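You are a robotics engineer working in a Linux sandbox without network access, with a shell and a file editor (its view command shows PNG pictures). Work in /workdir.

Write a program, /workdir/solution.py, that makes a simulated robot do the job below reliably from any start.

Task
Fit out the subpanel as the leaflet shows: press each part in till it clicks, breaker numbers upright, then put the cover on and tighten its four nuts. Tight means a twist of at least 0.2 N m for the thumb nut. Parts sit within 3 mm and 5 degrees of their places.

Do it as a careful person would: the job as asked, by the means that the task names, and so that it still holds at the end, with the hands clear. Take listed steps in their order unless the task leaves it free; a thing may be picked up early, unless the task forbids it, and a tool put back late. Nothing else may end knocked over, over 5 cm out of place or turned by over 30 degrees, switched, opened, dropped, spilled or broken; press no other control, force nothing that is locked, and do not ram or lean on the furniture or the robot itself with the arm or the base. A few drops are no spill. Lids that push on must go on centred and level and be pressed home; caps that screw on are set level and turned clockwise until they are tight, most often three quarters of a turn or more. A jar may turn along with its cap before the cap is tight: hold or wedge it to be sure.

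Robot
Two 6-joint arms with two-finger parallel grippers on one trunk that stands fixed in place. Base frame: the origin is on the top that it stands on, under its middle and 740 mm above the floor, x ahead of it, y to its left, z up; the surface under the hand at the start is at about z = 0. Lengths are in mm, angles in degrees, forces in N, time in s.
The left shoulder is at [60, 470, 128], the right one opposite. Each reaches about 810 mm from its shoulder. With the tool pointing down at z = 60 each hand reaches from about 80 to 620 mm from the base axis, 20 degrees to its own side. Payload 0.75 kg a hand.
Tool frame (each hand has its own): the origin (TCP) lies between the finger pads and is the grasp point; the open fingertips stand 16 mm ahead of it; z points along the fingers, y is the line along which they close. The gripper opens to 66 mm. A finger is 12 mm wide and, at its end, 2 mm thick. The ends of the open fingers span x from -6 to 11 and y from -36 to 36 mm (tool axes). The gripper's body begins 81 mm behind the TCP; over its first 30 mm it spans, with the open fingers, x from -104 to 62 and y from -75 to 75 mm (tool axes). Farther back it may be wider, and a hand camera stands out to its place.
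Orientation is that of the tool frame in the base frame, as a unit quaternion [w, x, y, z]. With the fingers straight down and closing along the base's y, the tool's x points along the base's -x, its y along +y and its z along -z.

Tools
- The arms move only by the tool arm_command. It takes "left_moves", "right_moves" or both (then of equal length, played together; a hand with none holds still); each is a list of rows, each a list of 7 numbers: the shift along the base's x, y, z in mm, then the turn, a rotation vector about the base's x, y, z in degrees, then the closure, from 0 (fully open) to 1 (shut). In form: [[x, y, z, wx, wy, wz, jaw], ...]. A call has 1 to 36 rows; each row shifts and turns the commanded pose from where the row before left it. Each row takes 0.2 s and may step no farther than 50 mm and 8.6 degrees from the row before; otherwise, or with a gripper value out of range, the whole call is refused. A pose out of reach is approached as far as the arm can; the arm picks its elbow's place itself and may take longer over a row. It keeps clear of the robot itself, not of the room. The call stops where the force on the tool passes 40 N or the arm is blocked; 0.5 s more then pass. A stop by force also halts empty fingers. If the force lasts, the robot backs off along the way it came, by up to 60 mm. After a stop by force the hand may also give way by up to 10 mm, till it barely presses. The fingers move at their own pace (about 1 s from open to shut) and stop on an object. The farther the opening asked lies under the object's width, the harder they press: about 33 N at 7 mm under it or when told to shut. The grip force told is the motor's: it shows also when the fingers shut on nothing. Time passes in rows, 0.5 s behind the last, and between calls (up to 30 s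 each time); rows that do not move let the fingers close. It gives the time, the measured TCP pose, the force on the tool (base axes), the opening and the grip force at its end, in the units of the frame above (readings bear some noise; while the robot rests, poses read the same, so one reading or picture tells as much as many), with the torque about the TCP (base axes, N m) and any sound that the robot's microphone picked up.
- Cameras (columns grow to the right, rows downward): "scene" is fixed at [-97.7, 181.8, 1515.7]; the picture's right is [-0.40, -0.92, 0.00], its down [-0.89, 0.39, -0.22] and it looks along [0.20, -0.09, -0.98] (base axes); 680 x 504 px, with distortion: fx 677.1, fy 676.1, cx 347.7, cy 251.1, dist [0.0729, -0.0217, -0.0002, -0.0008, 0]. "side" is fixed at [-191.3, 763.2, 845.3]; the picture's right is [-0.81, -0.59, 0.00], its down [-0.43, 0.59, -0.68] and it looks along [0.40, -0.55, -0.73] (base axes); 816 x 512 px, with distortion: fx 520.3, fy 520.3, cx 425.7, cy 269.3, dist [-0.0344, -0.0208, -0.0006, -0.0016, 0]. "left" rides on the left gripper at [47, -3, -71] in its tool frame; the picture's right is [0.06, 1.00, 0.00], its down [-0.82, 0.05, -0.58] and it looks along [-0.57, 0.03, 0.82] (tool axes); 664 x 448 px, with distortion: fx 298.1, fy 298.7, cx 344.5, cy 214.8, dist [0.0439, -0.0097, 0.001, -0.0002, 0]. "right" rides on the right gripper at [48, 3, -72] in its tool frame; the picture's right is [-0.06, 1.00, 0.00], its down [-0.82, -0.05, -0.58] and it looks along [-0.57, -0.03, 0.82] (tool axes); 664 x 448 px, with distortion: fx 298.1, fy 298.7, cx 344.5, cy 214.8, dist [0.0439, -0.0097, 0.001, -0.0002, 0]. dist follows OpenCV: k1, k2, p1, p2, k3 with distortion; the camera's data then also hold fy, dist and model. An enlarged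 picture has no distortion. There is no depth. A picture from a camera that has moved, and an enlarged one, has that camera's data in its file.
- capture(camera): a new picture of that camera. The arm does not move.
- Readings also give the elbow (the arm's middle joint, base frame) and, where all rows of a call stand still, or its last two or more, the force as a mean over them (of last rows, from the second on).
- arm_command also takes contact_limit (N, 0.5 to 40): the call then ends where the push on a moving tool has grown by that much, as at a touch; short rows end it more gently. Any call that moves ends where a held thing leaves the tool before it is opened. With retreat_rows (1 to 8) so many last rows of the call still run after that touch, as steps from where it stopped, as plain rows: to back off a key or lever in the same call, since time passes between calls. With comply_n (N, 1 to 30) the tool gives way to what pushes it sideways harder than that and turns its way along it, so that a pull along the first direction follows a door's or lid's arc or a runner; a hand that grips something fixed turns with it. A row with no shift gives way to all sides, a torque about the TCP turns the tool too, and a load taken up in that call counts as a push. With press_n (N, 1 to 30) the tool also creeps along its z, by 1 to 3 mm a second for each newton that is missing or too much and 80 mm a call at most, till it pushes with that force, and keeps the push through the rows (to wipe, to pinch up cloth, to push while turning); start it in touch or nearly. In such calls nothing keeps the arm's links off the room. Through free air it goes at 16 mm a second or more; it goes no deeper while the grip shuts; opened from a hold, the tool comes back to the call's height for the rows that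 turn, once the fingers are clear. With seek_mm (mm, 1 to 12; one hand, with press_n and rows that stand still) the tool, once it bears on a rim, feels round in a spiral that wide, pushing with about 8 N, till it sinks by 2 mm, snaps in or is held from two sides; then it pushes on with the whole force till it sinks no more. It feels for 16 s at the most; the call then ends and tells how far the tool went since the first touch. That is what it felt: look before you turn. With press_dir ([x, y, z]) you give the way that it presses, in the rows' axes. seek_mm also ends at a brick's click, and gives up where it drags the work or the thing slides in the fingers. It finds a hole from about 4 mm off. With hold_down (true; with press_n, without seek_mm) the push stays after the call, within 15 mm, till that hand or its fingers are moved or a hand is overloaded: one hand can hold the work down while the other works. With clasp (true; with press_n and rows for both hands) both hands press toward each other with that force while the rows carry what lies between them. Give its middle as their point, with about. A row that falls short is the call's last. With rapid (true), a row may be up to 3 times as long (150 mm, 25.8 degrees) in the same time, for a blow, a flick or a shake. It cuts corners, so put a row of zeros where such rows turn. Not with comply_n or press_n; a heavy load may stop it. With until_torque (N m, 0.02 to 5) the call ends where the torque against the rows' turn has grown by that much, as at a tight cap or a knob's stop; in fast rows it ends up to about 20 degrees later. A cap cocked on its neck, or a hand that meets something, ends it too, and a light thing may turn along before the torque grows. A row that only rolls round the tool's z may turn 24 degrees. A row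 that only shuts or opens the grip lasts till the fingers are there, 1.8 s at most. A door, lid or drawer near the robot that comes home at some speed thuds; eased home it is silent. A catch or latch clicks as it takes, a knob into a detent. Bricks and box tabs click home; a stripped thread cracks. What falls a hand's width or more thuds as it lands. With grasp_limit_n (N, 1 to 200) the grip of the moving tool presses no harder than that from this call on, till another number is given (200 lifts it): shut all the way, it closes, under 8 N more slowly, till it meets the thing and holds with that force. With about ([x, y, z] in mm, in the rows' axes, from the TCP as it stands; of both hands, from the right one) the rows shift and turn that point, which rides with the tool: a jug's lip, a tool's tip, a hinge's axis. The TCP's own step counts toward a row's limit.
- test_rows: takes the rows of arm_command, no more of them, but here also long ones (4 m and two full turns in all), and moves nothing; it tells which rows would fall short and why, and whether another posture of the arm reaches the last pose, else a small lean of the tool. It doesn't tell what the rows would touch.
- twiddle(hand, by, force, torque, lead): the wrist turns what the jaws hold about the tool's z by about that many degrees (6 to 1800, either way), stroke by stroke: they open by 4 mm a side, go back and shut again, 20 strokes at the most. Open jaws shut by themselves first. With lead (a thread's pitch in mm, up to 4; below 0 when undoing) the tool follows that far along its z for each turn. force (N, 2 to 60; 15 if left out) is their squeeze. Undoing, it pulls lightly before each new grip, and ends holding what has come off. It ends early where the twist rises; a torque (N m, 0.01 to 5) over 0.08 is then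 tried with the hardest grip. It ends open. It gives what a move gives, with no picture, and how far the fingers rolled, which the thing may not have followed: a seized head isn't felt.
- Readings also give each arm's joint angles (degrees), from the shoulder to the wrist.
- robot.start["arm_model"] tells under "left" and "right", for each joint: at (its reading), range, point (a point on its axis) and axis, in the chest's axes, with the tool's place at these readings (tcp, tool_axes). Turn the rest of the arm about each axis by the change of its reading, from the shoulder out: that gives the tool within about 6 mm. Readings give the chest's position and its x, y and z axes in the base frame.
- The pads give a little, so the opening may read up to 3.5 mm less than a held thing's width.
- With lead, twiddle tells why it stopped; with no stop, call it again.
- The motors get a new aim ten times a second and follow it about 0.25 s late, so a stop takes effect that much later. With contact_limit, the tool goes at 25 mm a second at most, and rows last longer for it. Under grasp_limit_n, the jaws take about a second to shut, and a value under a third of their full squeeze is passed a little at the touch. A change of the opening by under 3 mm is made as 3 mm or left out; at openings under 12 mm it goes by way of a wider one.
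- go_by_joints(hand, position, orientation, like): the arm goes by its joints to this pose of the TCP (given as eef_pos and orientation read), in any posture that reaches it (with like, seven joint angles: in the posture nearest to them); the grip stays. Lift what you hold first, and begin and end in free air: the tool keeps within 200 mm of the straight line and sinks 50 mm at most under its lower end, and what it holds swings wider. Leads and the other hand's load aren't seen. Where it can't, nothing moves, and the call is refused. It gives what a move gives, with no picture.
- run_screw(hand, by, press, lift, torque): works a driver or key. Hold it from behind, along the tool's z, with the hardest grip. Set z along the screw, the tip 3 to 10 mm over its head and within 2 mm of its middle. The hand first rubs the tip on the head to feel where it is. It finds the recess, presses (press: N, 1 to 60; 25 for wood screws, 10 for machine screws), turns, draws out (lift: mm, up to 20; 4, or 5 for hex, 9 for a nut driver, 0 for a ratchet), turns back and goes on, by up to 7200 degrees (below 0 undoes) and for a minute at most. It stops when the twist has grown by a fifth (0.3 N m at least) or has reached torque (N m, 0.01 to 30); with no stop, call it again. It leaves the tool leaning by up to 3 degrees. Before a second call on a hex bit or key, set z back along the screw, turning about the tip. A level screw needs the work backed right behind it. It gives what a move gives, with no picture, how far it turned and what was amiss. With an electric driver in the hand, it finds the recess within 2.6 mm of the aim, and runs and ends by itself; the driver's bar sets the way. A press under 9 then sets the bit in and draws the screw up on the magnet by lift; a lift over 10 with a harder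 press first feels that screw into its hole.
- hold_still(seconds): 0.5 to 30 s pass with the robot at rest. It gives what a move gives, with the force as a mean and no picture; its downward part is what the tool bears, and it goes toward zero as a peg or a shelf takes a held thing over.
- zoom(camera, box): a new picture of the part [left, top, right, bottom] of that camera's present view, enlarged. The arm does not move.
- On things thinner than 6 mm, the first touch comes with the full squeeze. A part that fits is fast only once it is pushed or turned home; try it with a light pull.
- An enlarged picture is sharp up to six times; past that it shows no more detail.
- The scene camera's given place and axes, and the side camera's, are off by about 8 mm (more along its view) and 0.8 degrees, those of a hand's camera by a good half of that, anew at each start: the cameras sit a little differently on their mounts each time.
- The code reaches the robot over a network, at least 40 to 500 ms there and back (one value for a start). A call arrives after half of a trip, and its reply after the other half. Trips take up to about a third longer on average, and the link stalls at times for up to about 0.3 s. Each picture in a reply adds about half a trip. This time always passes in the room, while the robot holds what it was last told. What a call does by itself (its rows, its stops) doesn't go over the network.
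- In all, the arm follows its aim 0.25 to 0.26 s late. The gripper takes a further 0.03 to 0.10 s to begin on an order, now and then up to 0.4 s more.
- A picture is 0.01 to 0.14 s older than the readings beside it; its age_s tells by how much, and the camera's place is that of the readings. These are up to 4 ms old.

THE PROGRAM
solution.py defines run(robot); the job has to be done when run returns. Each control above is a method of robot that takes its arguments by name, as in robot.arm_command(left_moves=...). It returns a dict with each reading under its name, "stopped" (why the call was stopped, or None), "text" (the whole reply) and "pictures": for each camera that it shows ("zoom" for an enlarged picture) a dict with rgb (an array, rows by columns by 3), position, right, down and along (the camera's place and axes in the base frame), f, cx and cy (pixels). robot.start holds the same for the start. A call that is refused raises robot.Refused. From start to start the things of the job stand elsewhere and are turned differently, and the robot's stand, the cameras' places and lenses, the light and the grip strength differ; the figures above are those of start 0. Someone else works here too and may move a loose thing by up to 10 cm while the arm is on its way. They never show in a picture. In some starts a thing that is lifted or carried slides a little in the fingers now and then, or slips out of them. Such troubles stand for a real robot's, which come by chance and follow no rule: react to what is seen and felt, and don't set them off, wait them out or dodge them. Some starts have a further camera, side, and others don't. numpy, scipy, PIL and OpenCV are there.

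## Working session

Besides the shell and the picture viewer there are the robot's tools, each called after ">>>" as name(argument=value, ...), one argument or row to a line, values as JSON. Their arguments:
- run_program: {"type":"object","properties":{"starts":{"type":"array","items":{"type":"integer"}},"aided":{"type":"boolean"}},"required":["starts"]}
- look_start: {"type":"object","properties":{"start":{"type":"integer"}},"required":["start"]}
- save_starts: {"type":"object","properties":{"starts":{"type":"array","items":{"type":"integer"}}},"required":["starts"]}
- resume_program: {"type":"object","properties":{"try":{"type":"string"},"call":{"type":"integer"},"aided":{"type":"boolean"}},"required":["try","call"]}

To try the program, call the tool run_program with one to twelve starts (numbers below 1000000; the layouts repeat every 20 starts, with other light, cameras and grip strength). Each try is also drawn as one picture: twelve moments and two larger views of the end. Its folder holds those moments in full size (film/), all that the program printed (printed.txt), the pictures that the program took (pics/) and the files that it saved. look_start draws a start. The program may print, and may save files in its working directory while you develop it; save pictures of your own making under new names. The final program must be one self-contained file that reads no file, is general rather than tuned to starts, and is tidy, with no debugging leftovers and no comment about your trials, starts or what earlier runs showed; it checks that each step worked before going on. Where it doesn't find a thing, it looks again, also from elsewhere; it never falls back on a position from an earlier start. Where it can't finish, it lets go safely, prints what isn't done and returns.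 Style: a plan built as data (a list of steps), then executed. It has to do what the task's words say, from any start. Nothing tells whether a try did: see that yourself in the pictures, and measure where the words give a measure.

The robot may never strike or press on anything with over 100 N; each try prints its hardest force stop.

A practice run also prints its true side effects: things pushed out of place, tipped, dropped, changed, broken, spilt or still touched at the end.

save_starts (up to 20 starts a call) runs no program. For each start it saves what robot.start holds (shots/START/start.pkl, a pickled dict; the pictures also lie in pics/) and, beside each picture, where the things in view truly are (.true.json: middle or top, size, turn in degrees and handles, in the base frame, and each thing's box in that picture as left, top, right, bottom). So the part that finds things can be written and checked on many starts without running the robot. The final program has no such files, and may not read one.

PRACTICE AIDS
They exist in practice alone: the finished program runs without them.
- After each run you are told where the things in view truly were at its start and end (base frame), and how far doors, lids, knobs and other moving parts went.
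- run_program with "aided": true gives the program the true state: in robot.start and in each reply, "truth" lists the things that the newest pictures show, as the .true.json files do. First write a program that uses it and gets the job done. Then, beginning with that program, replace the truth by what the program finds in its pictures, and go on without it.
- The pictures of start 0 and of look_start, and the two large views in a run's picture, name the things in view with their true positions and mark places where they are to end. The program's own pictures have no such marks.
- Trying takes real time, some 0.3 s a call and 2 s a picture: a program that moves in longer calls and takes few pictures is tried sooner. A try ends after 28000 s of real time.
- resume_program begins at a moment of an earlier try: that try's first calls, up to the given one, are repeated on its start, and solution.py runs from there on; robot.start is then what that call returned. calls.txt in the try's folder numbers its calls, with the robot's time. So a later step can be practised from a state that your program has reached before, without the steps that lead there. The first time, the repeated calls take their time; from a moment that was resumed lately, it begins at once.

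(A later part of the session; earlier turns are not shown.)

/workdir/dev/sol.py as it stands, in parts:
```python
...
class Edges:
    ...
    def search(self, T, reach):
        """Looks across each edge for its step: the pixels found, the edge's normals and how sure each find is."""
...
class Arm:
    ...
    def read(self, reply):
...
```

>>> run_program(
  starts=[80,81,82,83,84,85,86,87,88,89],
)

```text
start 80: the program ran to its end; ended at 1977 s after 937 calls; force stops 0; side effects: none; picture: runs/037_start80/film.png
truly, at the start (base frame, mm): panel cover middle [297.0, 490.0, 13.0], turned -90.0 degrees; cable bushing middle [503.0, -80.0, 11.0], turned -121.0 degrees; cable bushing middle [361.0, -99.0, 11.0], turned -86.0 degrees; cable bushing middle [444.0, -204.0, 11.0], turned -82.0 degrees; neutral bar middle [180.0, -375.0, 13.0], turned 20.0 degrees; ground bar middle [294.0, -378.0, 13.0], turned -28.0 degrees; lug cover middle [497.0, -261.0, 12.0], turned -84.0 degrees; lug cover middle [439.0, -294.0, 12.0], turned -85.0 degrees; double breaker middle [318.0, -277.0, 35.0], turned -88.0 degrees; red breaker middle [94.0, -226.0, 35.0], turned -56.0 degrees; blue breaker middle [331.0, -182.0, 35.0], turned -100.0 degrees; yellow breaker middle [154.0, -110.0, 35.0], turned -84.0 degrees; red breaker middle [209.0, -271.0, 35.0], turned -71.0 degrees; red breaker middle [195.0, -182.0, 35.0], turned -119.0 degrees; blue breaker middle [282.0, -114.0, 35.0], turned -90.0 degrees; thumb nut middle [459.0, 332.0, 8.0], turned -85.0 degrees
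truly, at the end (base frame, mm): panel cover middle [290.0, 101.0, 81.0], turned -90.0 degrees; cable bushing middle [208.0, 175.0, 16.0], turned 167.0 degrees; cable bushing middle [208.0, 100.0, 16.0], turned 40.0 degrees; neutral bar middle [366.0, 186.0, 27.0], turned -90.0 degrees; ground bar middle [366.0, 14.0, 27.0], turned 90.0 degrees; lug cover middle [366.0, 121.0, 26.0], turned -124.0 degrees; double breaker middle [285.0, 179.0, 55.0], turned -91.0 degrees; red breaker middle [285.0, 60.0, 55.0], turned -90.0 degrees; blue breaker middle [285.0, 8.0, 55.0], turned -89.0 degrees; yellow breaker middle [285.0, 87.0, 55.0], turned -89.0 degrees; red breaker middle [285.0, 34.0, 55.0], turned -89.0 degrees; red breaker middle [285.0, 140.0, 55.0], turned -89.0 degrees; blue breaker middle [285.0, 113.0, 55.0], turned -89.0 degrees; thumb nut middle [186.0, 234.0, 78.0], turned -148.0 degrees; thumb nut middle [394.0, 234.0, 78.0], turned -109.0 degrees; thumb nut middle [186.0, -34.0, 78.0], turned 159.0 degrees
bushing 2: the right hand lost what it held
main breaker in slots 1 and 2: the right hand lost what it held
DONE

start 81: the program ran to its end; ended at 2022 s after 970 calls; force stops 2, the hardest at 41 N; side effects: none; picture: runs/037_start81/film.png
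truly, at the start (base frame, mm): panel cover middle [262.0, 230.0, 13.0], turned -113.0 degrees; cable bushing middle [505.0, -329.0, 11.0], turned -85.0 degrees; cable bushing middle [508.0, -384.0, 11.0], turned -105.0 degrees; cable bushing middle [506.0, -480.0, 11.0], turned -95.0 degrees; neutral bar middle [254.0, -615.0, 13.0], turned -35.0 degrees; ground bar middle [346.0, -614.0, 13.0], turned -23.0 degrees; lug cover middle [554.0, -539.0, 12.0], turned -82.0 degrees; lug cover middle [553.0, -597.0, 12.0], turned -119.0 degrees; double breaker middle [360.0, -515.0, 35.0], turned -101.0 degrees; red breaker middle [231.0, -538.0, 35.0], turned -85.0 degrees; blue breaker middle [384.0, -428.0, 35.0], turned -97.0 degrees; yellow breaker middle [194.0, -364.0, 35.0], turned -80.0 degrees; red breaker middle [231.0, -465.0, 35.0], turned -81.0 degrees; red breaker middle [275.0, -416.0, 35.0], turned -91.0 degrees; blue breaker middle [346.0, -366.0, 35.0], turned -87.0 degrees; thumb nut middle [521.0, 17.0, 8.0], turned -65.0 degrees
truly, at the end (base frame, mm): panel cover middle [339.0, -151.0, 81.0], turned -90.0 degrees; cable bushing middle [258.0, -225.0, 16.0], turned -71.0 degrees; cable bushing middle [258.0, -150.0, 16.0], turned -155.0 degrees; cable bushing middle [258.0, -75.0, 16.0], turned -94.0 degrees; neutral bar middle [416.0, -64.0, 27.0], turned 90.0 degrees; ground bar middle [416.0, -236.0, 27.0], turned 90.0 degrees; lug cover middle [416.0, -171.0, 26.0], turned -67.0 degrees; lug cover middle [416.0, -129.0, 26.0], turned -89.0 degrees; double breaker middle [335.0, -71.0, 55.0], turned -91.0 degrees; red breaker middle [335.0, -216.0, 55.0], turned -89.0 degrees; blue breaker middle [335.0, -242.0, 55.0], turned -90.0 degrees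; yellow breaker middle [335.0, -163.0, 55.0], turned -90.0 degrees; red breaker middle [335.0, -190.0, 55.0], turned -90.0 degrees; red breaker middle [335.0, -110.0, 55.0], turned -91.0 degrees; blue breaker middle [335.0, -137.0, 55.0], turned -90.0 degrees; thumb nut middle [236.0, -284.0, 78.0], turned -140.0 degrees
neutral bar: the neutral bar did not click
main breaker in slots 1 and 2: the double breaker is not where it was
DONE

start 82: the program ran to its end; ended at 1465 s after 775 calls; force stops 0; side effects: none; picture: runs/037_start82/film.png
truly, at the start (base frame, mm): panel cover middle [315.0, 423.0, 13.0], turned -99.0 degrees; cable bushing middle [529.0, -115.0, 11.0], turned -126.0 degrees; cable bushing middle [516.0, -184.0, 11.0], turned -110.0 degrees; cable bushing middle [454.0, -179.0, 11.0], turned -58.0 degrees; neutral bar middle [281.0, -434.0, 13.0], turned -25.0 degrees; ground bar middle [362.0, -395.0, 13.0], turned 8.0 degrees; lug cover middle [574.0, -268.0, 12.0], turned -94.0 degrees; lug cover middle [588.0, -331.0, 12.0], turned -118.0 degrees; double breaker middle [376.0, -311.0, 35.0], turned -75.0 degrees; red breaker middle [207.0, -336.0, 35.0], turned -84.0 degrees; blue breaker middle [371.0, -212.0, 35.0], turned -94.0 degrees; yellow breaker middle [169.0, -140.0, 35.0], turned -88.0 degrees; red breaker middle [176.0, -288.0, 35.0], turned -94.0 degrees; red breaker middle [179.0, -201.0, 35.0], turned -111.0 degrees; blue breaker middle [328.0, -164.0, 35.0], turned -96.0 degrees; thumb nut middle [539.0, 234.0, 8.0], turned -110.0 degrees
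truly, at the end (base frame, mm): panel cover middle [339.0, 51.0, 81.0], turned -90.0 degrees; cable bushing middle [258.0, 125.0, 16.0], turned 11.0 degrees; cable bushing middle [258.0, 50.0, 16.0], turned -80.0 degrees; neutral bar middle [416.0, 136.0, 27.0], turned 90.0 degrees; ground bar middle [416.0, -36.0, 27.0], turned 90.0 degrees; lug cover middle [416.0, 71.0, 26.0], turned -163.0 degrees; lug cover middle [416.0, 29.0, 26.0], turned -85.0 degrees; double breaker middle [335.0, 129.0, 55.0], turned -89.0 degrees; red breaker middle [335.0, -16.0, 55.0], turned -89.0 degrees; blue breaker middle [335.0, -42.0, 55.0], turned -89.0 degrees; yellow breaker middle [335.0, 37.0, 55.0], turned -90.0 degrees; red breaker middle [335.0, 11.0, 55.0], turned -90.0 degrees; red breaker middle [335.0, 90.0, 55.0], turned -90.0 degrees; blue breaker middle [335.0, 63.0, 55.0], turned -89.0 degrees; thumb nut middle [236.0, -84.0, 78.0], turned 172.0 degrees; thumb nut middle [444.0, -84.0, 78.0], turned 132.0 degrees
DONE

start 83: the program ran to its end; ended at 1845 s after 936 calls; force stops 0; side effects: none; picture: runs/037_start83/film.png
truly, at the start (base frame, mm): panel cover middle [326.0, 488.0, 13.0], turned -96.0 degrees; cable bushing middle [533.0, -53.0, 11.0], turned -86.0 degrees; cable bushing middle [523.0, -178.0, 11.0], turned -107.0 degrees; cable bushing middle [465.0, -191.0, 11.0], turned -81.0 degrees; neutral bar middle [349.0, -390.0, 13.0], turned -35.0 degrees; ground bar middle [278.0, -312.0, 13.0], turned 8.0 degrees; lug cover middle [593.0, -239.0, 12.0], turned -59.0 degrees; lug cover middle [561.0, -293.0, 12.0], turned -111.0 degrees; double breaker middle [379.0, -252.0, 35.0], turned -104.0 degrees; red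 breaker middle [129.0, -241.0, 35.0], turned -96.0 degrees; blue breaker middle [385.0, -173.0, 35.0], turned -84.0 degrees; yellow breaker middle [136.0, 0.0, 35.0], turned -88.0 degrees; red breaker middle [271.0, -91.0, 35.0], turned -91.0 degrees; red breaker middle [261.0, -176.0, 35.0], turned -75.0 degrees; blue breaker middle [377.0, -113.0, 35.0], turned -86.0 degrees; thumb nut middle [542.0, 312.0, 8.0], turned -90.0 degrees
truly, at the end (base frame, mm): panel cover middle [339.0, 101.0, 81.0], turned -90.0 degrees; cable bushing middle [258.0, 25.0, 16.0], turned 17.0 degrees; cable bushing middle [258.0, 175.0, 16.0], turned 32.0 degrees; cable bushing middle [258.0, 100.0, 16.0], turned -156.0 degrees; neutral bar middle [416.0, 186.0, 27.0], turned 90.0 degrees; ground bar middle [416.0, 14.0, 27.0], turned 90.0 degrees; lug cover middle [416.0, 79.0, 26.0], turned 98.0 degrees; lug cover middle [416.0, 121.0, 26.0], turned 14.0 degrees; double breaker middle [335.0, 179.0, 55.0], turned -90.0 degrees; red breaker middle [335.0, 61.0, 55.0], turned -90.0 degrees; blue breaker middle [335.0, 113.0, 55.0], turned -91.0 degrees; yellow breaker middle [335.0, 87.0, 55.0], turned -91.0 degrees; red breaker middle [335.0, 140.0, 55.0], turned -91.0 degrees; red breaker middle [335.0, 34.0, 55.0], turned -90.0 degrees; blue breaker middle [335.0, 8.0, 55.0], turned -89.0 degrees; thumb nut middle [236.0, 234.0, 78.0], turned -136.0 degrees
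neutral bar: the left hand lost what it held
yellow breaker in slot 5: the left hand lost what it held
DONE

start 84: the program ran to its end; ended at 2149 s after 942 calls; force stops 0; side effects: none; picture: runs/037_start84/film.png
truly, at the start (base frame, mm): panel cover middle [283.0, 459.0, 13.0], turned -92.0 degrees; cable bushing middle [411.0, -95.0, 11.0], turned -90.0 degrees; cable bushing middle [344.0, -210.0, 11.0], turned -91.0 degrees; cable bushing middle [408.0, -149.0, 11.0], turned -71.0 degrees; neutral bar middle [190.0, -320.0, 13.0], turned 19.0 degrees; ground bar middle [274.0, -382.0, 13.0], turned 10.0 degrees; lug cover middle [433.0, -309.0, 12.0], turned -68.0 degrees; lug cover middle [483.0, -354.0, 12.0], turned -78.0 degrees; double breaker middle [312.0, -275.0, 35.0], turned -88.0 degrees; red breaker middle [112.0, -162.0, 35.0], turned -62.0 degrees; blue breaker middle [325.0, -157.0, 35.0], turned -100.0 degrees; yellow breaker middle [213.0, -117.0, 35.0], turned -94.0 degrees; red breaker middle [203.0, -265.0, 35.0], turned -92.0 degrees; red breaker middle [214.0, -211.0, 35.0], turned -82.0 degrees; blue breaker middle [310.0, -100.0, 35.0], turned -80.0 degrees; thumb nut middle [526.0, 320.0, 8.0], turned -58.0 degrees
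truly, at the end (base frame, mm): panel cover middle [289.0, 101.0, 81.0], turned -90.0 degrees; cable bushing middle [208.0, 100.0, 16.0], turned -160.0 degrees; cable bushing middle [208.0, 25.0, 16.0], turned -161.0 degrees; cable bushing middle [208.0, 175.0, 16.0], turned -113.0 degrees; neutral bar middle [366.0, 186.0, 27.0], turned -90.0 degrees; ground bar middle [366.0, 14.0, 27.0], turned 90.0 degrees; lug cover middle [366.0, 79.0, 26.0], turned -16.0 degrees; lug cover middle [366.0, 121.0, 26.0], turned -104.0 degrees; double breaker middle [285.0, 179.0, 55.0], turned -89.0 degrees; red breaker middle [285.0, 140.0, 55.0], turned -90.0 degrees; blue breaker middle [285.0, 113.0, 55.0], turned -90.0 degrees; yellow breaker middle [285.0, 88.0, 55.0], turned -90.0 degrees; red breaker middle [285.0, 34.0, 55.0], turned -90.0 degrees; red breaker middle [285.0, 61.0, 55.0], turned -90.0 degrees; blue breaker middle [285.0, 8.0, 55.0], turned -89.0 degrees; thumb nut middle [186.0, 234.0, 78.0], turned -108.0 degrees
neutral bar: the right hand lost what it held
main breaker in slots 1 and 2: the double breaker is not where it was
main breaker in slots 1 and 2: the left hand lost what it held
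cover: the left hand lost what it held
DONE

start 85: the program ran to its end; ended at 1700 s after 838 calls; force stops 0; side effects: none; picture: runs/037_start85/film.png
truly, at the start (base frame, mm): panel cover middle [304.0, 477.0, 13.0], turned -85.0 degrees; cable bushing middle [467.0, -95.0, 11.0], turned -76.0 degrees; cable bushing middle [474.0, -149.0, 11.0], turned -74.0 degrees; cable bushing middle [480.0, -242.0, 11.0], turned -107.0 degrees; neutral bar middle [187.0, -340.0, 13.0], turned 29.0 degrees; ground bar middle [293.0, -381.0, 13.0], turned -18.0 degrees; lug cover middle [402.0, -326.0, 12.0], turned -72.0 degrees; lug cover middle [542.0, -332.0, 12.0], turned -120.0 degrees; double breaker middle [368.0, -254.0, 35.0], turned -98.0 degrees; red breaker middle [230.0, -278.0, 35.0], turned -88.0 degrees; blue breaker middle [370.0, -162.0, 35.0], turned -75.0 degrees; yellow breaker middle [146.0, -20.0, 35.0], turned -100.0 degrees; red breaker middle [270.0, -221.0, 35.0], turned -86.0 degrees; red breaker middle [205.0, -82.0, 35.0], turned -110.0 degrees; blue breaker middle [334.0, -99.0, 35.0], turned -89.0 degrees; thumb nut middle [546.0, 316.0, 8.0], turned -70.0 degrees
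truly, at the end (base frame, mm): panel cover middle [339.0, 101.0, 81.0], turned -90.0 degrees; cable bushing middle [258.0, 25.0, 16.0], turned -155.0 degrees; cable bushing middle [258.0, 175.0, 16.0], turned 25.0 degrees; cable bushing middle [258.0, 100.0, 16.0], turned 0.0 degrees; neutral bar middle [416.0, 186.0, 27.0], turned -90.0 degrees; ground bar middle [416.0, 14.0, 27.0], turned 90.0 degrees; lug cover middle [416.0, 79.0, 26.0], turned 17.0 degrees; lug cover middle [416.0, 121.0, 26.0], turned 7.0 degrees; double breaker middle [335.0, 179.0, 55.0], turned -90.0 degrees; red breaker middle [335.0, 34.0, 55.0], turned -90.0 degrees; blue breaker middle [335.0, 8.0, 55.0], turned -90.0 degrees; yellow breaker middle [335.0, 87.0, 55.0], turned -91.0 degrees; red breaker middle [335.0, 61.0, 55.0], turned -90.0 degrees; red breaker middle [335.0, 140.0, 55.0], turned -89.0 degrees; blue breaker middle [335.0, 113.0, 55.0], turned -90.0 degrees; thumb nut middle [236.0, -34.0, 78.0], turned -169.0 degrees
thumb nut 4: the fingers missed the thumb nut
DONE

start 86: the program ran to its end; ended at 1566 s after 789 calls; force stops 0; side effects: none; picture: runs/037_start86/film.png
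truly, at the start (base frame, mm): panel cover middle [313.0, 403.0, 13.0], turned -86.0 degrees; cable bushing middle [462.0, -156.0, 11.0], turned -119.0 degrees; cable bushing middle [447.0, -219.0, 11.0], turned -84.0 degrees; cable bushing middle [447.0, -273.0, 11.0], turned -82.0 degrees; neutral bar middle [229.0, -289.0, 13.0], turned -6.0 degrees; ground bar middle [252.0, -360.0, 13.0], turned -22.0 degrees; lug cover middle [572.0, -354.0, 12.0], turned -66.0 degrees; lug cover middle [513.0, -337.0, 12.0], turned -117.0 degrees; double breaker middle [366.0, -295.0, 35.0], turned -105.0 degrees; red breaker middle [148.0, -338.0, 35.0], turned -80.0 degrees; blue breaker middle [373.0, -221.0, 35.0], turned -108.0 degrees; yellow breaker middle [254.0, -164.0, 35.0], turned -108.0 degrees; red breaker middle [147.0, -224.0, 35.0], turned -67.0 degrees; red breaker middle [249.0, -242.0, 35.0], turned -98.0 degrees; blue breaker middle [383.0, -167.0, 35.0], turned -92.0 degrees; thumb nut middle [493.0, 270.0, 8.0], turned -78.0 degrees
truly, at the end (base frame, mm): panel cover middle [339.0, 51.0, 81.0], turned -90.0 degrees; cable bushing middle [258.0, 125.0, 16.0], turned 21.0 degrees; cable bushing middle [258.0, -25.0, 16.0], turned -79.0 degrees; cable bushing middle [258.0, 50.0, 16.0], turned -143.0 degrees; neutral bar middle [416.0, 136.0, 27.0], turned 90.0 degrees; ground bar middle [416.0, -36.0, 27.0], turned 90.0 degrees; lug cover middle [416.0, 29.0, 26.0], turned 149.0 degrees; lug cover middle [416.0, 71.0, 26.0], turned 7.0 degrees; double breaker middle [335.0, 129.0, 55.0], turned -90.0 degrees; red breaker middle [335.0, -16.0, 55.0], turned -89.0 degrees; blue breaker middle [335.0, -42.0, 55.0], turned -90.0 degrees; yellow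 breaker middle [335.0, 37.0, 55.0], turned -91.0 degrees; red breaker middle [335.0, 10.0, 55.0], turned -90.0 degrees; red breaker middle [335.0, 90.0, 55.0], turned -90.0 degrees; blue breaker middle [335.0, 63.0, 55.0], turned -90.0 degrees; thumb nut middle [444.0, -84.0, 78.0], turned -171.0 degrees
DONE

start 87: the program ran to its end; ended at 1671 s after 861 calls; force stops 0; side effects: none; picture: runs/037_start87/film.png
truly, at the start (base frame, mm): panel cover middle [298.0, 431.0, 13.0], turned -104.0 degrees; cable bushing middle [462.0, -160.0, 11.0], turned -93.0 degrees; cable bushing middle [490.0, -241.0, 11.0], turned -86.0 degrees; cable bushing middle [483.0, -296.0, 11.0], turned -75.0 degrees; neutral bar middle [209.0, -370.0, 13.0], turned 3.0 degrees; ground bar middle [358.0, -369.0, 13.0], turned -16.0 degrees; lug cover middle [466.0, -347.0, 12.0], turned -111.0 degrees; lug cover middle [552.0, -369.0, 12.0], turned -66.0 degrees; double breaker middle [361.0, -283.0, 35.0], turned -77.0 degrees; red breaker middle [251.0, -326.0, 35.0], turned -93.0 degrees; blue breaker middle [365.0, -218.0, 35.0], turned -90.0 degrees; yellow breaker middle [271.0, -159.0, 35.0], turned -106.0 degrees; red breaker middle [179.0, -268.0, 35.0], turned -92.0 degrees; red breaker middle [227.0, -216.0, 35.0], turned -97.0 degrees; blue breaker middle [381.0, -146.0, 35.0], turned -91.0 degrees; thumb nut middle [521.0, 225.0, 8.0], turned -107.0 degrees
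truly, at the end (base frame, mm): panel cover middle [339.0, 51.0, 81.0], turned -90.0 degrees; cable bushing middle [258.0, -25.0, 16.0], turned -113.0 degrees; cable bushing middle [258.0, 50.0, 16.0], turned -113.0 degrees; cable bushing middle [258.0, 125.0, 16.0], turned 37.0 degrees; neutral bar middle [416.0, 136.0, 27.0], turned -90.0 degrees; ground bar middle [416.0, -36.0, 27.0], turned 90.0 degrees; lug cover middle [416.0, 29.0, 26.0], turned -80.0 degrees; lug cover middle [416.0, 71.0, 26.0], turned 149.0 degrees; double breaker middle [335.0, 129.0, 55.0], turned -90.0 degrees; red breaker middle [335.0, 11.0, 55.0], turned -89.0 degrees; blue breaker middle [335.0, -42.0, 55.0], turned -89.0 degrees; yellow breaker middle [335.0, 37.0, 55.0], turned -89.0 degrees; red breaker middle [335.0, -16.0, 55.0], turned -89.0 degrees; red breaker middle [335.0, 90.0, 55.0], turned -90.0 degrees; blue breaker middle [335.0, 63.0, 55.0], turned -90.0 degrees; thumb nut middle [236.0, 184.0, 78.0], turned -147.0 degrees
neutral bar: the fingers missed the neutral bar
red breaker in slot 6: the right hand lost what it held
DONE

start 88: the program ran to its end; ended at 1888 s after 941 calls; force stops 0; side effects: none; picture: runs/037_start88/film.png
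truly, at the start (base frame, mm): panel cover middle [306.0, 429.0, 13.0], turned -95.0 degrees; cable bushing middle [469.0, -164.0, 11.0], turned -91.0 degrees; cable bushing middle [474.0, -214.0, 11.0], turned -96.0 degrees; cable bushing middle [501.0, -270.0, 11.0], turned -104.0 degrees; neutral bar middle [342.0, -428.0, 13.0], turned -7.0 degrees; ground bar middle [276.0, -387.0, 13.0], turned 5.0 degrees; lug cover middle [453.0, -351.0, 12.0], turned -115.0 degrees; lug cover middle [439.0, -414.0, 12.0], turned -57.0 degrees; double breaker middle [380.0, -333.0, 35.0], turned -87.0 degrees; red breaker middle [159.0, -259.0, 35.0], turned -116.0 degrees; blue breaker middle [362.0, -226.0, 35.0], turned -62.0 degrees; yellow breaker middle [256.0, -157.0, 35.0], turned -83.0 degrees; red breaker middle [259.0, -295.0, 35.0], turned -103.0 degrees; red breaker middle [256.0, -235.0, 35.0], turned -90.0 degrees; blue breaker middle [362.0, -144.0, 35.0], turned -87.0 degrees; thumb nut middle [535.0, 274.0, 8.0], turned -71.0 degrees
truly, at the end (base frame, mm): panel cover middle [340.0, 51.0, 81.0], turned -90.0 degrees; cable bushing middle [258.0, 50.0, 16.0], turned -154.0 degrees; cable bushing middle [258.0, -25.0, 16.0], turned -120.0 degrees; cable bushing middle [258.0, 125.0, 16.0], turned 26.0 degrees; neutral bar middle [416.0, 136.0, 27.0], turned 90.0 degrees; ground bar middle [416.0, -36.0, 27.0], turned 90.0 degrees; lug cover middle [416.0, 29.0, 26.0], turned -46.0 degrees; lug cover middle [416.0, 71.0, 26.0], turned -54.0 degrees; double breaker middle [335.0, 129.0, 55.0], turned -91.0 degrees; red breaker middle [335.0, 90.0, 55.0], turned -89.0 degrees; blue breaker middle [335.0, -42.0, 55.0], turned -90.0 degrees; yellow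 breaker middle [335.0, 37.0, 55.0], turned -91.0 degrees; red breaker middle [335.0, 11.0, 55.0], turned -90.0 degrees; red breaker middle [335.0, -16.0, 55.0], turned -89.0 degrees; blue breaker middle [335.0, 63.0, 55.0], turned -90.0 degrees; thumb nut middle [236.0, -84.0, 78.0], turned -142.0 degrees
lug cover 1: the right hand lost what it held
lug cover 2: the lug cover has slid too far in the fingers
thumb nut 2: the fingers missed the thumb nut
DONE

start 89: the program ran to its end; ended at 2064 s after 950 calls; force stops 0; side effects: none; picture: runs/037_start89/film.png
truly, at the start (base frame, mm): panel cover middle [295.0, 418.0, 13.0], turned -89.0 degrees; cable bushing middle [519.0, -169.0, 11.0], turned -63.0 degrees; cable bushing middle [460.0, -221.0, 11.0], turned -74.0 degrees; cable bushing middle [518.0, -257.0, 11.0], turned -86.0 degrees; neutral bar middle [224.0, -422.0, 13.0], turned -21.0 degrees; ground bar middle [396.0, -429.0, 13.0], turned -5.0 degrees; lug cover middle [442.0, -275.0, 12.0], turned -126.0 degrees; lug cover middle [473.0, -349.0, 12.0], turned -108.0 degrees; double breaker middle [359.0, -313.0, 35.0], turned -79.0 degrees; red breaker middle [188.0, -326.0, 35.0], turned -93.0 degrees; blue breaker middle [367.0, -219.0, 35.0], turned -81.0 degrees; yellow breaker middle [147.0, -107.0, 35.0], turned -123.0 degrees; red breaker middle [147.0, -210.0, 35.0], turned -97.0 degrees; red breaker middle [269.0, -200.0, 35.0], turned -80.0 degrees; blue breaker middle [315.0, -143.0, 35.0], turned -91.0 degrees; thumb nut middle [474.0, 287.0, 8.0], turned -78.0 degrees
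truly, at the end (base frame, mm): panel cover middle [339.0, 51.0, 81.0], turned -90.0 degrees; cable bushing middle [258.0, 125.0, 16.0], turned 66.0 degrees; cable bushing middle [258.0, -25.0, 16.0], turned -159.0 degrees; cable bushing middle [258.0, 50.0, 16.0], turned -110.0 degrees; neutral bar middle [416.0, 136.0, 27.0], turned 90.0 degrees; ground bar middle [416.0, -36.0, 27.0], turned 90.0 degrees; lug cover middle [416.0, 29.0, 26.0], turned 70.0 degrees; lug cover middle [416.0, 71.0, 26.0], turned 8.0 degrees; double breaker middle [335.0, 129.0, 55.0], turned -91.0 degrees; red breaker middle [335.0, 11.0, 55.0], turned -90.0 degrees; blue breaker middle [335.0, 63.0, 55.0], turned -90.0 degrees; yellow breaker middle [335.0, 37.0, 55.0], turned -90.0 degrees; red breaker middle [335.0, 90.0, 55.0], turned -89.0 degrees; red breaker middle [335.0, -16.0, 55.0], turned -89.0 degrees; blue breaker middle [335.0, -42.0, 55.0], turned -90.0 degrees; thumb nut middle [236.0, 184.0, 78.0], turned -155.0 degrees
bushing 2: the fingers missed the bushing
DONE
```

```bash
cd /workdir; cp -r src src_037; for s in 80 81 82 83 84 85 86 87 88 89; do echo "== $s snaps $(grep -c snap runs/037_start$s/log.txt) pops $(grep -c 'pop' runs/037_start$s/log.txt)"; grep -E "FAILED|thud|crack|REFUSED" runs/037_start$s/log.txt | cut -c1-170; done; grep -n -B42 -A3 "did not click" runs/037_start81/log.txt | cut -c1-210
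```

```text
== 80 snaps 14 pops 0
#85 FAILED bushing 2 the right hand lost what it held
#324 FAILED main breaker in slots 1 and 2 the right hand lost what it held
== 81 snaps 14 pops 0
#202 FAILED neutral bar the neutral bar did not click
#332 FAILED main breaker in slots 1 and 2 the double breaker is not where it was
== 82 snaps 15 pops 1
== 83 snaps 14 pops 0
#165 FAILED neutral bar the left hand lost what it held
#455 FAILED yellow breaker in slot 5 the left hand lost what it held
== 84 snaps 15 pops 1
#141 FAILED neutral bar the right hand lost what it held
#294 FAILED main breaker in slots 1 and 2 the double breaker is not where it was
#342 FAILED main breaker in slots 1 and 2 the left hand lost what it held
#529 FAILED cover the left hand lost what it held
== 85 snaps 14 pops 0
#735 FAILED thumb nut 4 the fingers missed the thumb nut
== 86 snaps 14 pops 0
== 87 snaps 14 pops 0
#153 FAILED neutral bar the fingers missed the neutral bar
#363 FAILED red breaker in slot 6 the right hand lost what it held
== 88 snaps 14 pops 0
#196 FAILED lug cover 1 the right hand lost what it held
#306 FAILED lug cover 2 the lug cover has slid too far in the fingers
#663 FAILED thumb nut 2 the fingers missed the thumb nut
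== 89 snaps 14 pops 0
#98 FAILED bushing 2 the fingers missed the bushing
103-#135 settle right [ 0.98 -0.51 -1.13 -0.12 -0.06 -0.08]
104-#136 settle right [ 0.39 -0.48 -0.81 -0.07  0.09 -0.13]
105-#138 lower 4 [ 1.8  -0.35  4.7   0.29 -0.49 -0.16] [-0.93 -0.65 11.02] [0. 0.]
106-#139 lower 6 [ 1.7  -0.35  4.7   0.34 -0.53 -0.15] [-1.24 -1.2   9.29] [0. 0.]
107-#140 lower 8 [ 1.63 -0.41  4.47  0.36 -0.55 -0.15] [-0.33 -0.49 13.19] [0. 0.]
108-#143 hold neutral bar 0.42 3.09 [-0.58  0.56  1.8  -1.65  0.47 -0.88]
109-#144 settle right [-0.86  0.05  0.28  0.05  0.1   0.  ]
110-#145 settle right [-1.1  -0.2   0.36  0.01  0.14  0.  ]
111-#146 settle right [ 0.44  0.44  0.15  0.1  -0.26  0.08]
112-#148 lower 4 [ 0.26 -0.97  3.22  0.23 -0.24 -0.07] [ 0.21 -0.46  9.65] [-0.25 -0.75]
113-#149 lower 6 [ 0.25 -1.01  3.11  0.2  -0.25 -0.06] [-0.52 -0.68  9.12] [-0.25 -0.75]
114-#150 lower 8 [ 0.3  -1.02  2.9   0.33 -0.32 -0.07] [-0.46 -0.69 13.51] [-0.25 -0.75]
115-#153 hold neutral bar 0.47 4.44 [ 0.59 -0.34 -3.62  1.15 -0.9   0.04]
116-#154 settle right [-0.04  0.18 -0.2   0.04  0.32  0.06]
117-#156 lower 4 [ 1.54  0.64 -0.02  0.5  -0.26 -0.27] [ 0.03 -0.5   6.18] [0.5 1. ]
118-#157 press 19 1.0 -1.08 [-0.2  -0.31 20.57] False
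119-#158 press 28 0.92 -1.09 [-0.86 -1.22 27.07] False
120-#159 press 35 0.96 -1.2 [-0.5  -1.27 34.49] False
121-#163 hold neutral bar 0.46 5.61 [ 0.14 -1.82 -2.92 -4.44 -0.11  0.24]
122-#164 settle right [-1.44  0.65 -2.38 -0.08  0.46  0.33]
123-#165 settle right [ 0.16  0.67 -0.13 -0.26 -0.26 -0.2 ]
124-#167 lower 4 [ 0.9   1.11 -2.2   0.13 -0.3   0.14] [0.69 0.29 1.42] [-0.25  1.25]
125-#168 press 19 1.0 -1.82 [ 2.42  2.79 19.02] False
126-#169 press 28 1.0 -1.9 [-0.21 -0.35 29.  ] False
127-#170 press 35 0.96 -1.9 [-1.14 -1.28 34.01] False
128-#174 hold neutral bar 0.4 1.33 [ 0.08 -1.1   0.6  -0.25  0.04  0.03]
129-#175 settle right [-0.46 -0.56 -0.98 -0.25  0.28  0.26]
130-#177 lower 4 [ 1.1  -0.38 -3.07  0.09  0.08 -0.54] [ 0.35 -0.18  0.72] [-0.25  1.  ]
131-#183 settle right [ 0.38 -0.99 -0.72 -0.05 -0.03 -0.12]
132-#185 press 20 1.0 -0.09 [ 0.93  1.16 22.08] False
133-#186 press 30 0.91 -0.18 [ 0.43  0.46 27.55] False
134-#187 press 37 0.99 -0.19 [ 0.27 -0.15 38.44] False
135-#188 >> arm_command stopped in row 2 (right hand): the force on the tool passed its limit at 41 N (the readings are from after the stop); the commanded pose is now the measured one ['stopped in row 2 (right
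136-#188 press 44 0.95 0.7 [-2.1 -2.5 -1.1] False
137-#191 reset [-0.04 -1.71 -0.59  0.12  0.24 -0.  ] [ 0.35  0.15 -3.42 -0.2   0.06  0.01]
138-#194 settle right [ 0.5  -0.68 -1.71 -0.04 -0.04 -0.11]
139-#196 press 20 1.0 -0.11 [ 0.02  0.3  22.83] False
140-#197 press 30 0.88 -0.11 [ 0.78  1.01 26.99] False
141-#198 press 37 0.97 -0.18 [ 1.75  1.21 38.96] False
142-#199 >> arm_command stopped in row 2 (right hand): the force on the tool passed its limit at 41 N (the readings are from after the stop); the commanded pose is now the measured one ['stopped in row 2 (right
143-#199 press 44 0.92 0.5 [-2.5 -1.8  0. ] False
144-#202 reset [-0.05 -1.73 -0.41  0.14  0.15  0.02] [ 0.54  0.05 -3.24 -0.22  0.02  0.03]
145:#202 FAILED neutral bar the neutral bar did not click
146-#205 checkpoint failed
147-#221 lost ['neutral bar']
148-#221 lead neutral bar [416.11 -66.18  22.26]
```

View /workdir/runs/037_start81/film.png

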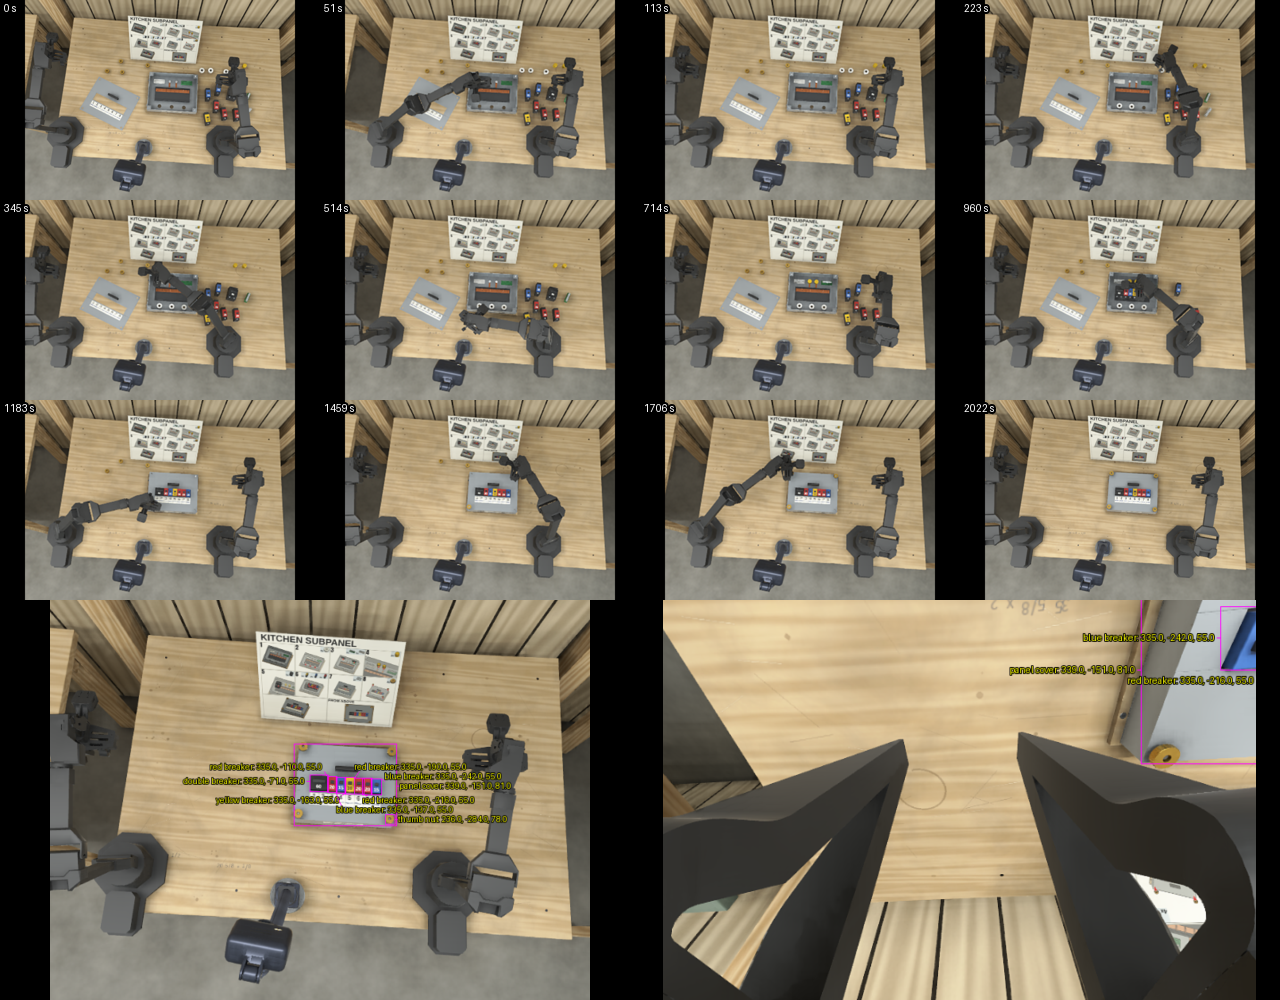

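```bash
cd /workdir; python - <<'E'
import re
for s in range(80,90):
    L=open(f'runs/037_start{s}/log.txt').read().split('\n'); out=[]; last=None; nut=None
    for l in L:
        if ' stroke ' in l: last=l
        if re.match(r'#\d+ nut ',l): nut=l
        if 'checkpoint' in l and 'failed' not in l and last:
            m=re.search(r'stroke (\d+) (\S+) (\S+) .*?(\d\.\d+) N m',last); h=re.search(r'\[\s*(\S+)\s+(\S+)\s+(\S+)\s*\]',nut)
            out.append((m.group(1),m.group(3),m.group(4),h.group(3).strip(']')) if m else last[:120]); last=None
    print(s,out)
E
grep -n -B7 "FAILED thumb" runs/037_start85/log.txt runs/037_start88/log.txt | cut -d: -f2- | cut -c1-200; grep -B7 -A9 "FAILED neutral" runs/037_start87/log.txt | cut -c1-200; grep -B7 -A9 "FAILED bushing" runs/037_start89/log.txt | cut -c1-200
```

```text
80 ['#641 stroke 8 1.26 25.18 stopped in row 5 (left hand): the torque grew by the amount asked; the commanded pose is now th', '#784 stroke 23 -0.01 56.62 stopped in row 9 (left hand): the torque grew by the amount asked; the commanded pose is now ', '#856 stroke 8 1.33 16.8 stopped in row 3 (left hand): the torque grew by the amount asked; the commanded pose is now the', '#930 stroke 8 1.68 20.72 stopped in row 4 (left hand): the torque grew by the amount asked; the commanded pose is now th']
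81 ['#622 stroke 8 0.99 29.12 stopped in row 6 (left hand): the torque grew by the amount asked; the commanded pose is now th', '#710 stroke 8 0.78 13.46 stopped in row 4 (right hand): the torque grew by the amount asked; the commanded pose is now t', '#873 stroke 31 -0.27 43.96 stopped in row 8 (left hand): the torque grew by the amount asked; the commanded pose is now ', '#963 stroke 8 0.95 1.99 stopped in row 3 (right hand): the torque grew by the amount asked; the commanded pose is now th']
82 ['#498 stroke 8 0.61 10.93 stopped in row 4 (left hand): the torque grew by the amount asked; the commanded pose is now th', '#590 stroke 8 0.03 34.82 stopped in row 7 (right hand): the torque grew by the amount asked; the commanded pose is now t', '#666 stroke 8 -0.19 40.29 stopped in row 8 (left hand): the torque grew by the amount asked; the commanded pose is now t', '#768 stroke 15 -1.54 69.32 stopped in row 11 (left hand): the torque grew by the amount asked; the commanded pose is now']
83 ['#662 stroke 8 0.61 23.75 stopped in row 5 (left hand): the torque grew by the amount asked; the commanded pose is now th', '#782 stroke 17 -0.62 66.5 stopped in row 11 (right hand): the torque grew by the amount asked; the commanded pose is now', '#856 stroke 8 0.32 18.15 stopped in row 4 (left hand): the torque grew by the amount asked; the commanded pose is now th', '#929 stroke 8 0.79 23.56 stopped in row 5 (left hand): the torque grew by the amount asked; the commanded pose is now th']
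84 ['#646 stroke 8 1.0 4.15 stopped in row 3 (left hand): the torque grew by the amount asked; the commanded pose is now the ', '#784 stroke 22 -1.15 59.44 stopped in row 10 (left hand): the torque grew by the amount asked; the commanded pose is now', '#858 stroke 8 -0.46 5.83 stopped in row 3 (left hand): the torque grew by the amount asked; the commanded pose is now th', '#935 stroke 8 0.8 14.38 stopped in row 4 (left hand): the torque grew by the amount asked; the commanded pose is now the']
85 ['#519 stroke 8 1.41 1.87 stopped in row 2 (left hand): the torque grew by the amount asked; the commanded pose is now the', '#650 stroke 18 -0.91 13.91 stopped in row 4 (right hand): the torque grew by the amount asked; the commanded pose is now', '#724 stroke 8 0.67 25.95 stopped in row 6 (left hand): the torque grew by the amount asked; the commanded pose is now th', '#831 stroke 8 0.72 4.14 stopped in row 3 (left hand): the torque grew by the amount asked; the commanded pose is now the']
86 ['#504 stroke 8 0.54 2.11 stopped in row 3 (left hand): the torque grew by the amount asked; the commanded pose is now the', '#598 stroke 8 0.98 15.9 stopped in row 4 (right hand): the torque grew by the amount asked; the commanded pose is now th', '#675 stroke 8 0.48 32.52 stopped in row 7 (left hand): the torque grew by the amount asked; the commanded pose is now th', '#782 stroke 16 0.84 30.32 stopped in row 6 (left hand): the torque grew by the amount asked; the commanded pose is now t']
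87 ['#586 stroke 8 0.37 2.39 stopped in row 2 (left hand): the torque grew by the amount asked; the commanded pose is now the', '#677 stroke 8 0.68 41.32 stopped in row 8 (right hand): the torque grew by the amount asked; the commanded pose is now t', '#750 stroke 8 1.1 32.9 stopped in row 7 (left hand): the torque grew by the amount asked; the commanded pose is now the ', '#854 stroke 16 1.07 3.36 stopped in row 3 (left hand): the torque grew by the amount asked; the commanded pose is now th']
88 ['#636 stroke 8 1.42 15.7 stopped in row 4 (left hand): the torque grew by the amount asked; the commanded pose is now the', '#758 stroke 8 0.6 2.12 stopped in row 3 (right hand): the torque grew by the amount asked; the commanded pose is now the', '#831 stroke 8 0.97 13.45 stopped in row 4 (left hand): the torque grew by the amount asked; the commanded pose is now th', '#934 stroke 16 0.99 27.63 stopped in row 6 (left hand): the torque grew by the amount asked; the commanded pose is now t']
89 ['#552 stroke 9 -0.09 0.75 stopped in row 2 (left hand): the torque grew by the amount asked; the commanded pose is now th', '#642 stroke 8 1.62 31.85 stopped in row 6 (right hand): the torque grew by the amount asked; the commanded pose is now t', '#718 stroke 8 0.44 22.8 stopped in row 5 (left hand): the torque grew by the amount asked; the commanded pose is now the', '#943 stroke 46 1.14 49.46 stopped in row 9 (left hand): the torque grew by the amount asked; the commanded pose is now t']
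runs/037_start85/log.txt-509-#729 checkpoint thumb nut 4
runs/037_start85/log.txt-510-#729 route thumb nut left True tilt 0.26 0.75 1.89 [ 546.51  316.62 -115.  ] [ 236.4   -32.72 -165.01]
runs/037_start85/log.txt-511-#731 reset [-0.12 -0.8   0.3   0.07 -0.5  -0.16] [ 1.06 -1.98  7.15 -0.17 -0.62  0.08]
runs/037_start85/log.txt-512-#732 spot thumb nut 0.87 0.87 [-0.49 -0.03  0.36  0.    0.02  0.  ]
runs/037_start85/log.txt-513-#733 settle left [ 0.66  0.53  1.23 -0.07  0.09  0.04]
runs/037_start85/log.txt-514-#734 settle left [ 0.21  0.09 -0.78 -0.   -0.18  0.04]
runs/037_start85/log.txt-515-#735 gripped thumb nut 0.0 [0.38 0.17 0.71 0.04 0.3  0.16]
516:#735 FAILED thumb nut 4 the fingers missed the thumb nut
--
runs/037_start88/log.txt-447-#655 route thumb nut right True tilt 0.26 0.75 1.99 [139.74   3.33   0.32] [446.33 -84.78 -45.18]
runs/037_start88/log.txt-448-#658 reset [ 0.24 -0.66  0.19 -0.09 -0.53 -0.29] [ 1.09  1.04  6.45  0.54  0.08 -0.6 ]
runs/037_start88/log.txt-449-#659 spot thumb nut 0.53 0.8 [ 0.06 -0.08  0.17  0.01 -0.01  0.  ]
runs/037_start88/log.txt-450-#660 settle right [-1.32  1.23  1.66  0.17  0.06  0.41]
runs/037_start88/log.txt-451-#661 settle right [ 0.24 -0.62 -1.71  0.03 -0.18 -0.04]
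runs/037_start88/log.txt-452-#662 settle right [ 0.57 -0.26  0.1   0.18 -0.2  -0.09]
runs/037_start88/log.txt-453-#663 gripped thumb nut 0.0 [-0.37  1.26  2.29 -0.11  0.06 -0.21]
454:#663 FAILED thumb nut 2 the fingers missed the thumb nut
#145 route neutral bar left True tilt 0.26 0.01 0.15 [ 139.6     4.54 -179.83] [ 410.79  136.13 -179.8 ]
#148 reset [ 0.11 -0.63 -0.09  0.14 -0.26 -0.1 ] [ 1.37 -0.96  5.36 -0.65 -0.17  0.06]
#149 spot neutral bar 0.71 0.98 [-0.22 -2.8   0.3  -0.01 -0.   -0.27]
#150 settle left [ 0.01  0.41  2.69 -0.03  0.04 -0.08]
#151 settle left [ 1.96  0.8  -1.29  0.   -0.23  0.12]
#152 settle left [ 0.39 -0.25  0.56 -0.06  0.25  0.26]
#153 gripped neutral bar 16.7 [ 0.96 -0.26  1.66 -0.25  0.12 -0.01]
#153 FAILED neutral bar the fingers missed the neutral bar
#156 checkpoint failed
#172 lost ['neutral bar']
#172 lead neutral bar [137.84   2.37   8.26]
#178 found [139.     2.23  12.55] [-0.01  0.01  1.  ] [-1.   -0.01 -0.01] True
#178 GRADE neutral bar True at [139.   2.  13.] tilt 0 yaw -179 | truth None ev [3.17] cpu 14
#178 route neutral bar left True tilt 0.26 2.02 0.15 [139.     2.23   0.55] [ 410.79  136.13 -179.8 ]
#180 reset [-0.17 -0.37 -0.3   0.13  0.02  0.06] [-1.57 -1.67  6.19 -0.99 -0.23 -0.3 ]
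#181 spot neutral bar 0.74 0.95 [-0.22  0.95  0.03 -0.03  0.01 -0.22]
#182 settle left [2.2  0.23 0.19 0.15 0.11 0.15]
#91 checkpoint bushing 2
#91 route bushing right True tilt 0.26 0.0 2.56 [ 464.34 -219.01  -62.66] [261.49  51.06 -89.76]
#94 reset [ 0.27 -0.63  0.12  0.15 -0.36 -0.  ] [ 3.64 -1.12  6.77  0.36 -0.81 -0.39]
#95 spot bushing 0.88 0.88 [-0.84 -1.48  0.45  0.02 -0.01  0.  ]
#96 settle right [-1.7   0.3   0.31 -0.3   0.43  0.34]
#97 settle right [-1.06 -0.18 -0.82  0.03 -0.06  0.04]
#98 gripped bushing 0.0 [-0.17 -0.52  0.72  0.09  0.3  -0.1 ]
#98 FAILED bushing 2 the fingers missed the bushing
#101 checkpoint failed
#117 lost ['bushing']
#117 lead bushing [ 484.92 -144.78    6.92]
#123 found [ 480.03 -144.24   11.  ] [0. 0. 1.] [-0.58 -0.81  0.  ] True
#123 GRADE bushing True at [ 480. -144.   11.] tilt 0 yaw -126 | truth None ev [1.83] cpu 12
#123 route bushing right True tilt 0.26 0.0 2.56 [ 522.57 -255.4   -71.57] [261.49  51.06 -89.76]
#125 reset [-0.23 -1.36  0.22 -0.05 -0.48  0.21] [-0.24  2.57  0.76  0.1   0.11  0.36]
#126 spot bushing 0.84 0.89 [-1.36 -1.28  0.32  0.02 -0.   -0.  ]
#127 settle right [ 1.68 -0.13  3.83  0.19 -0.44 -0.13]
```

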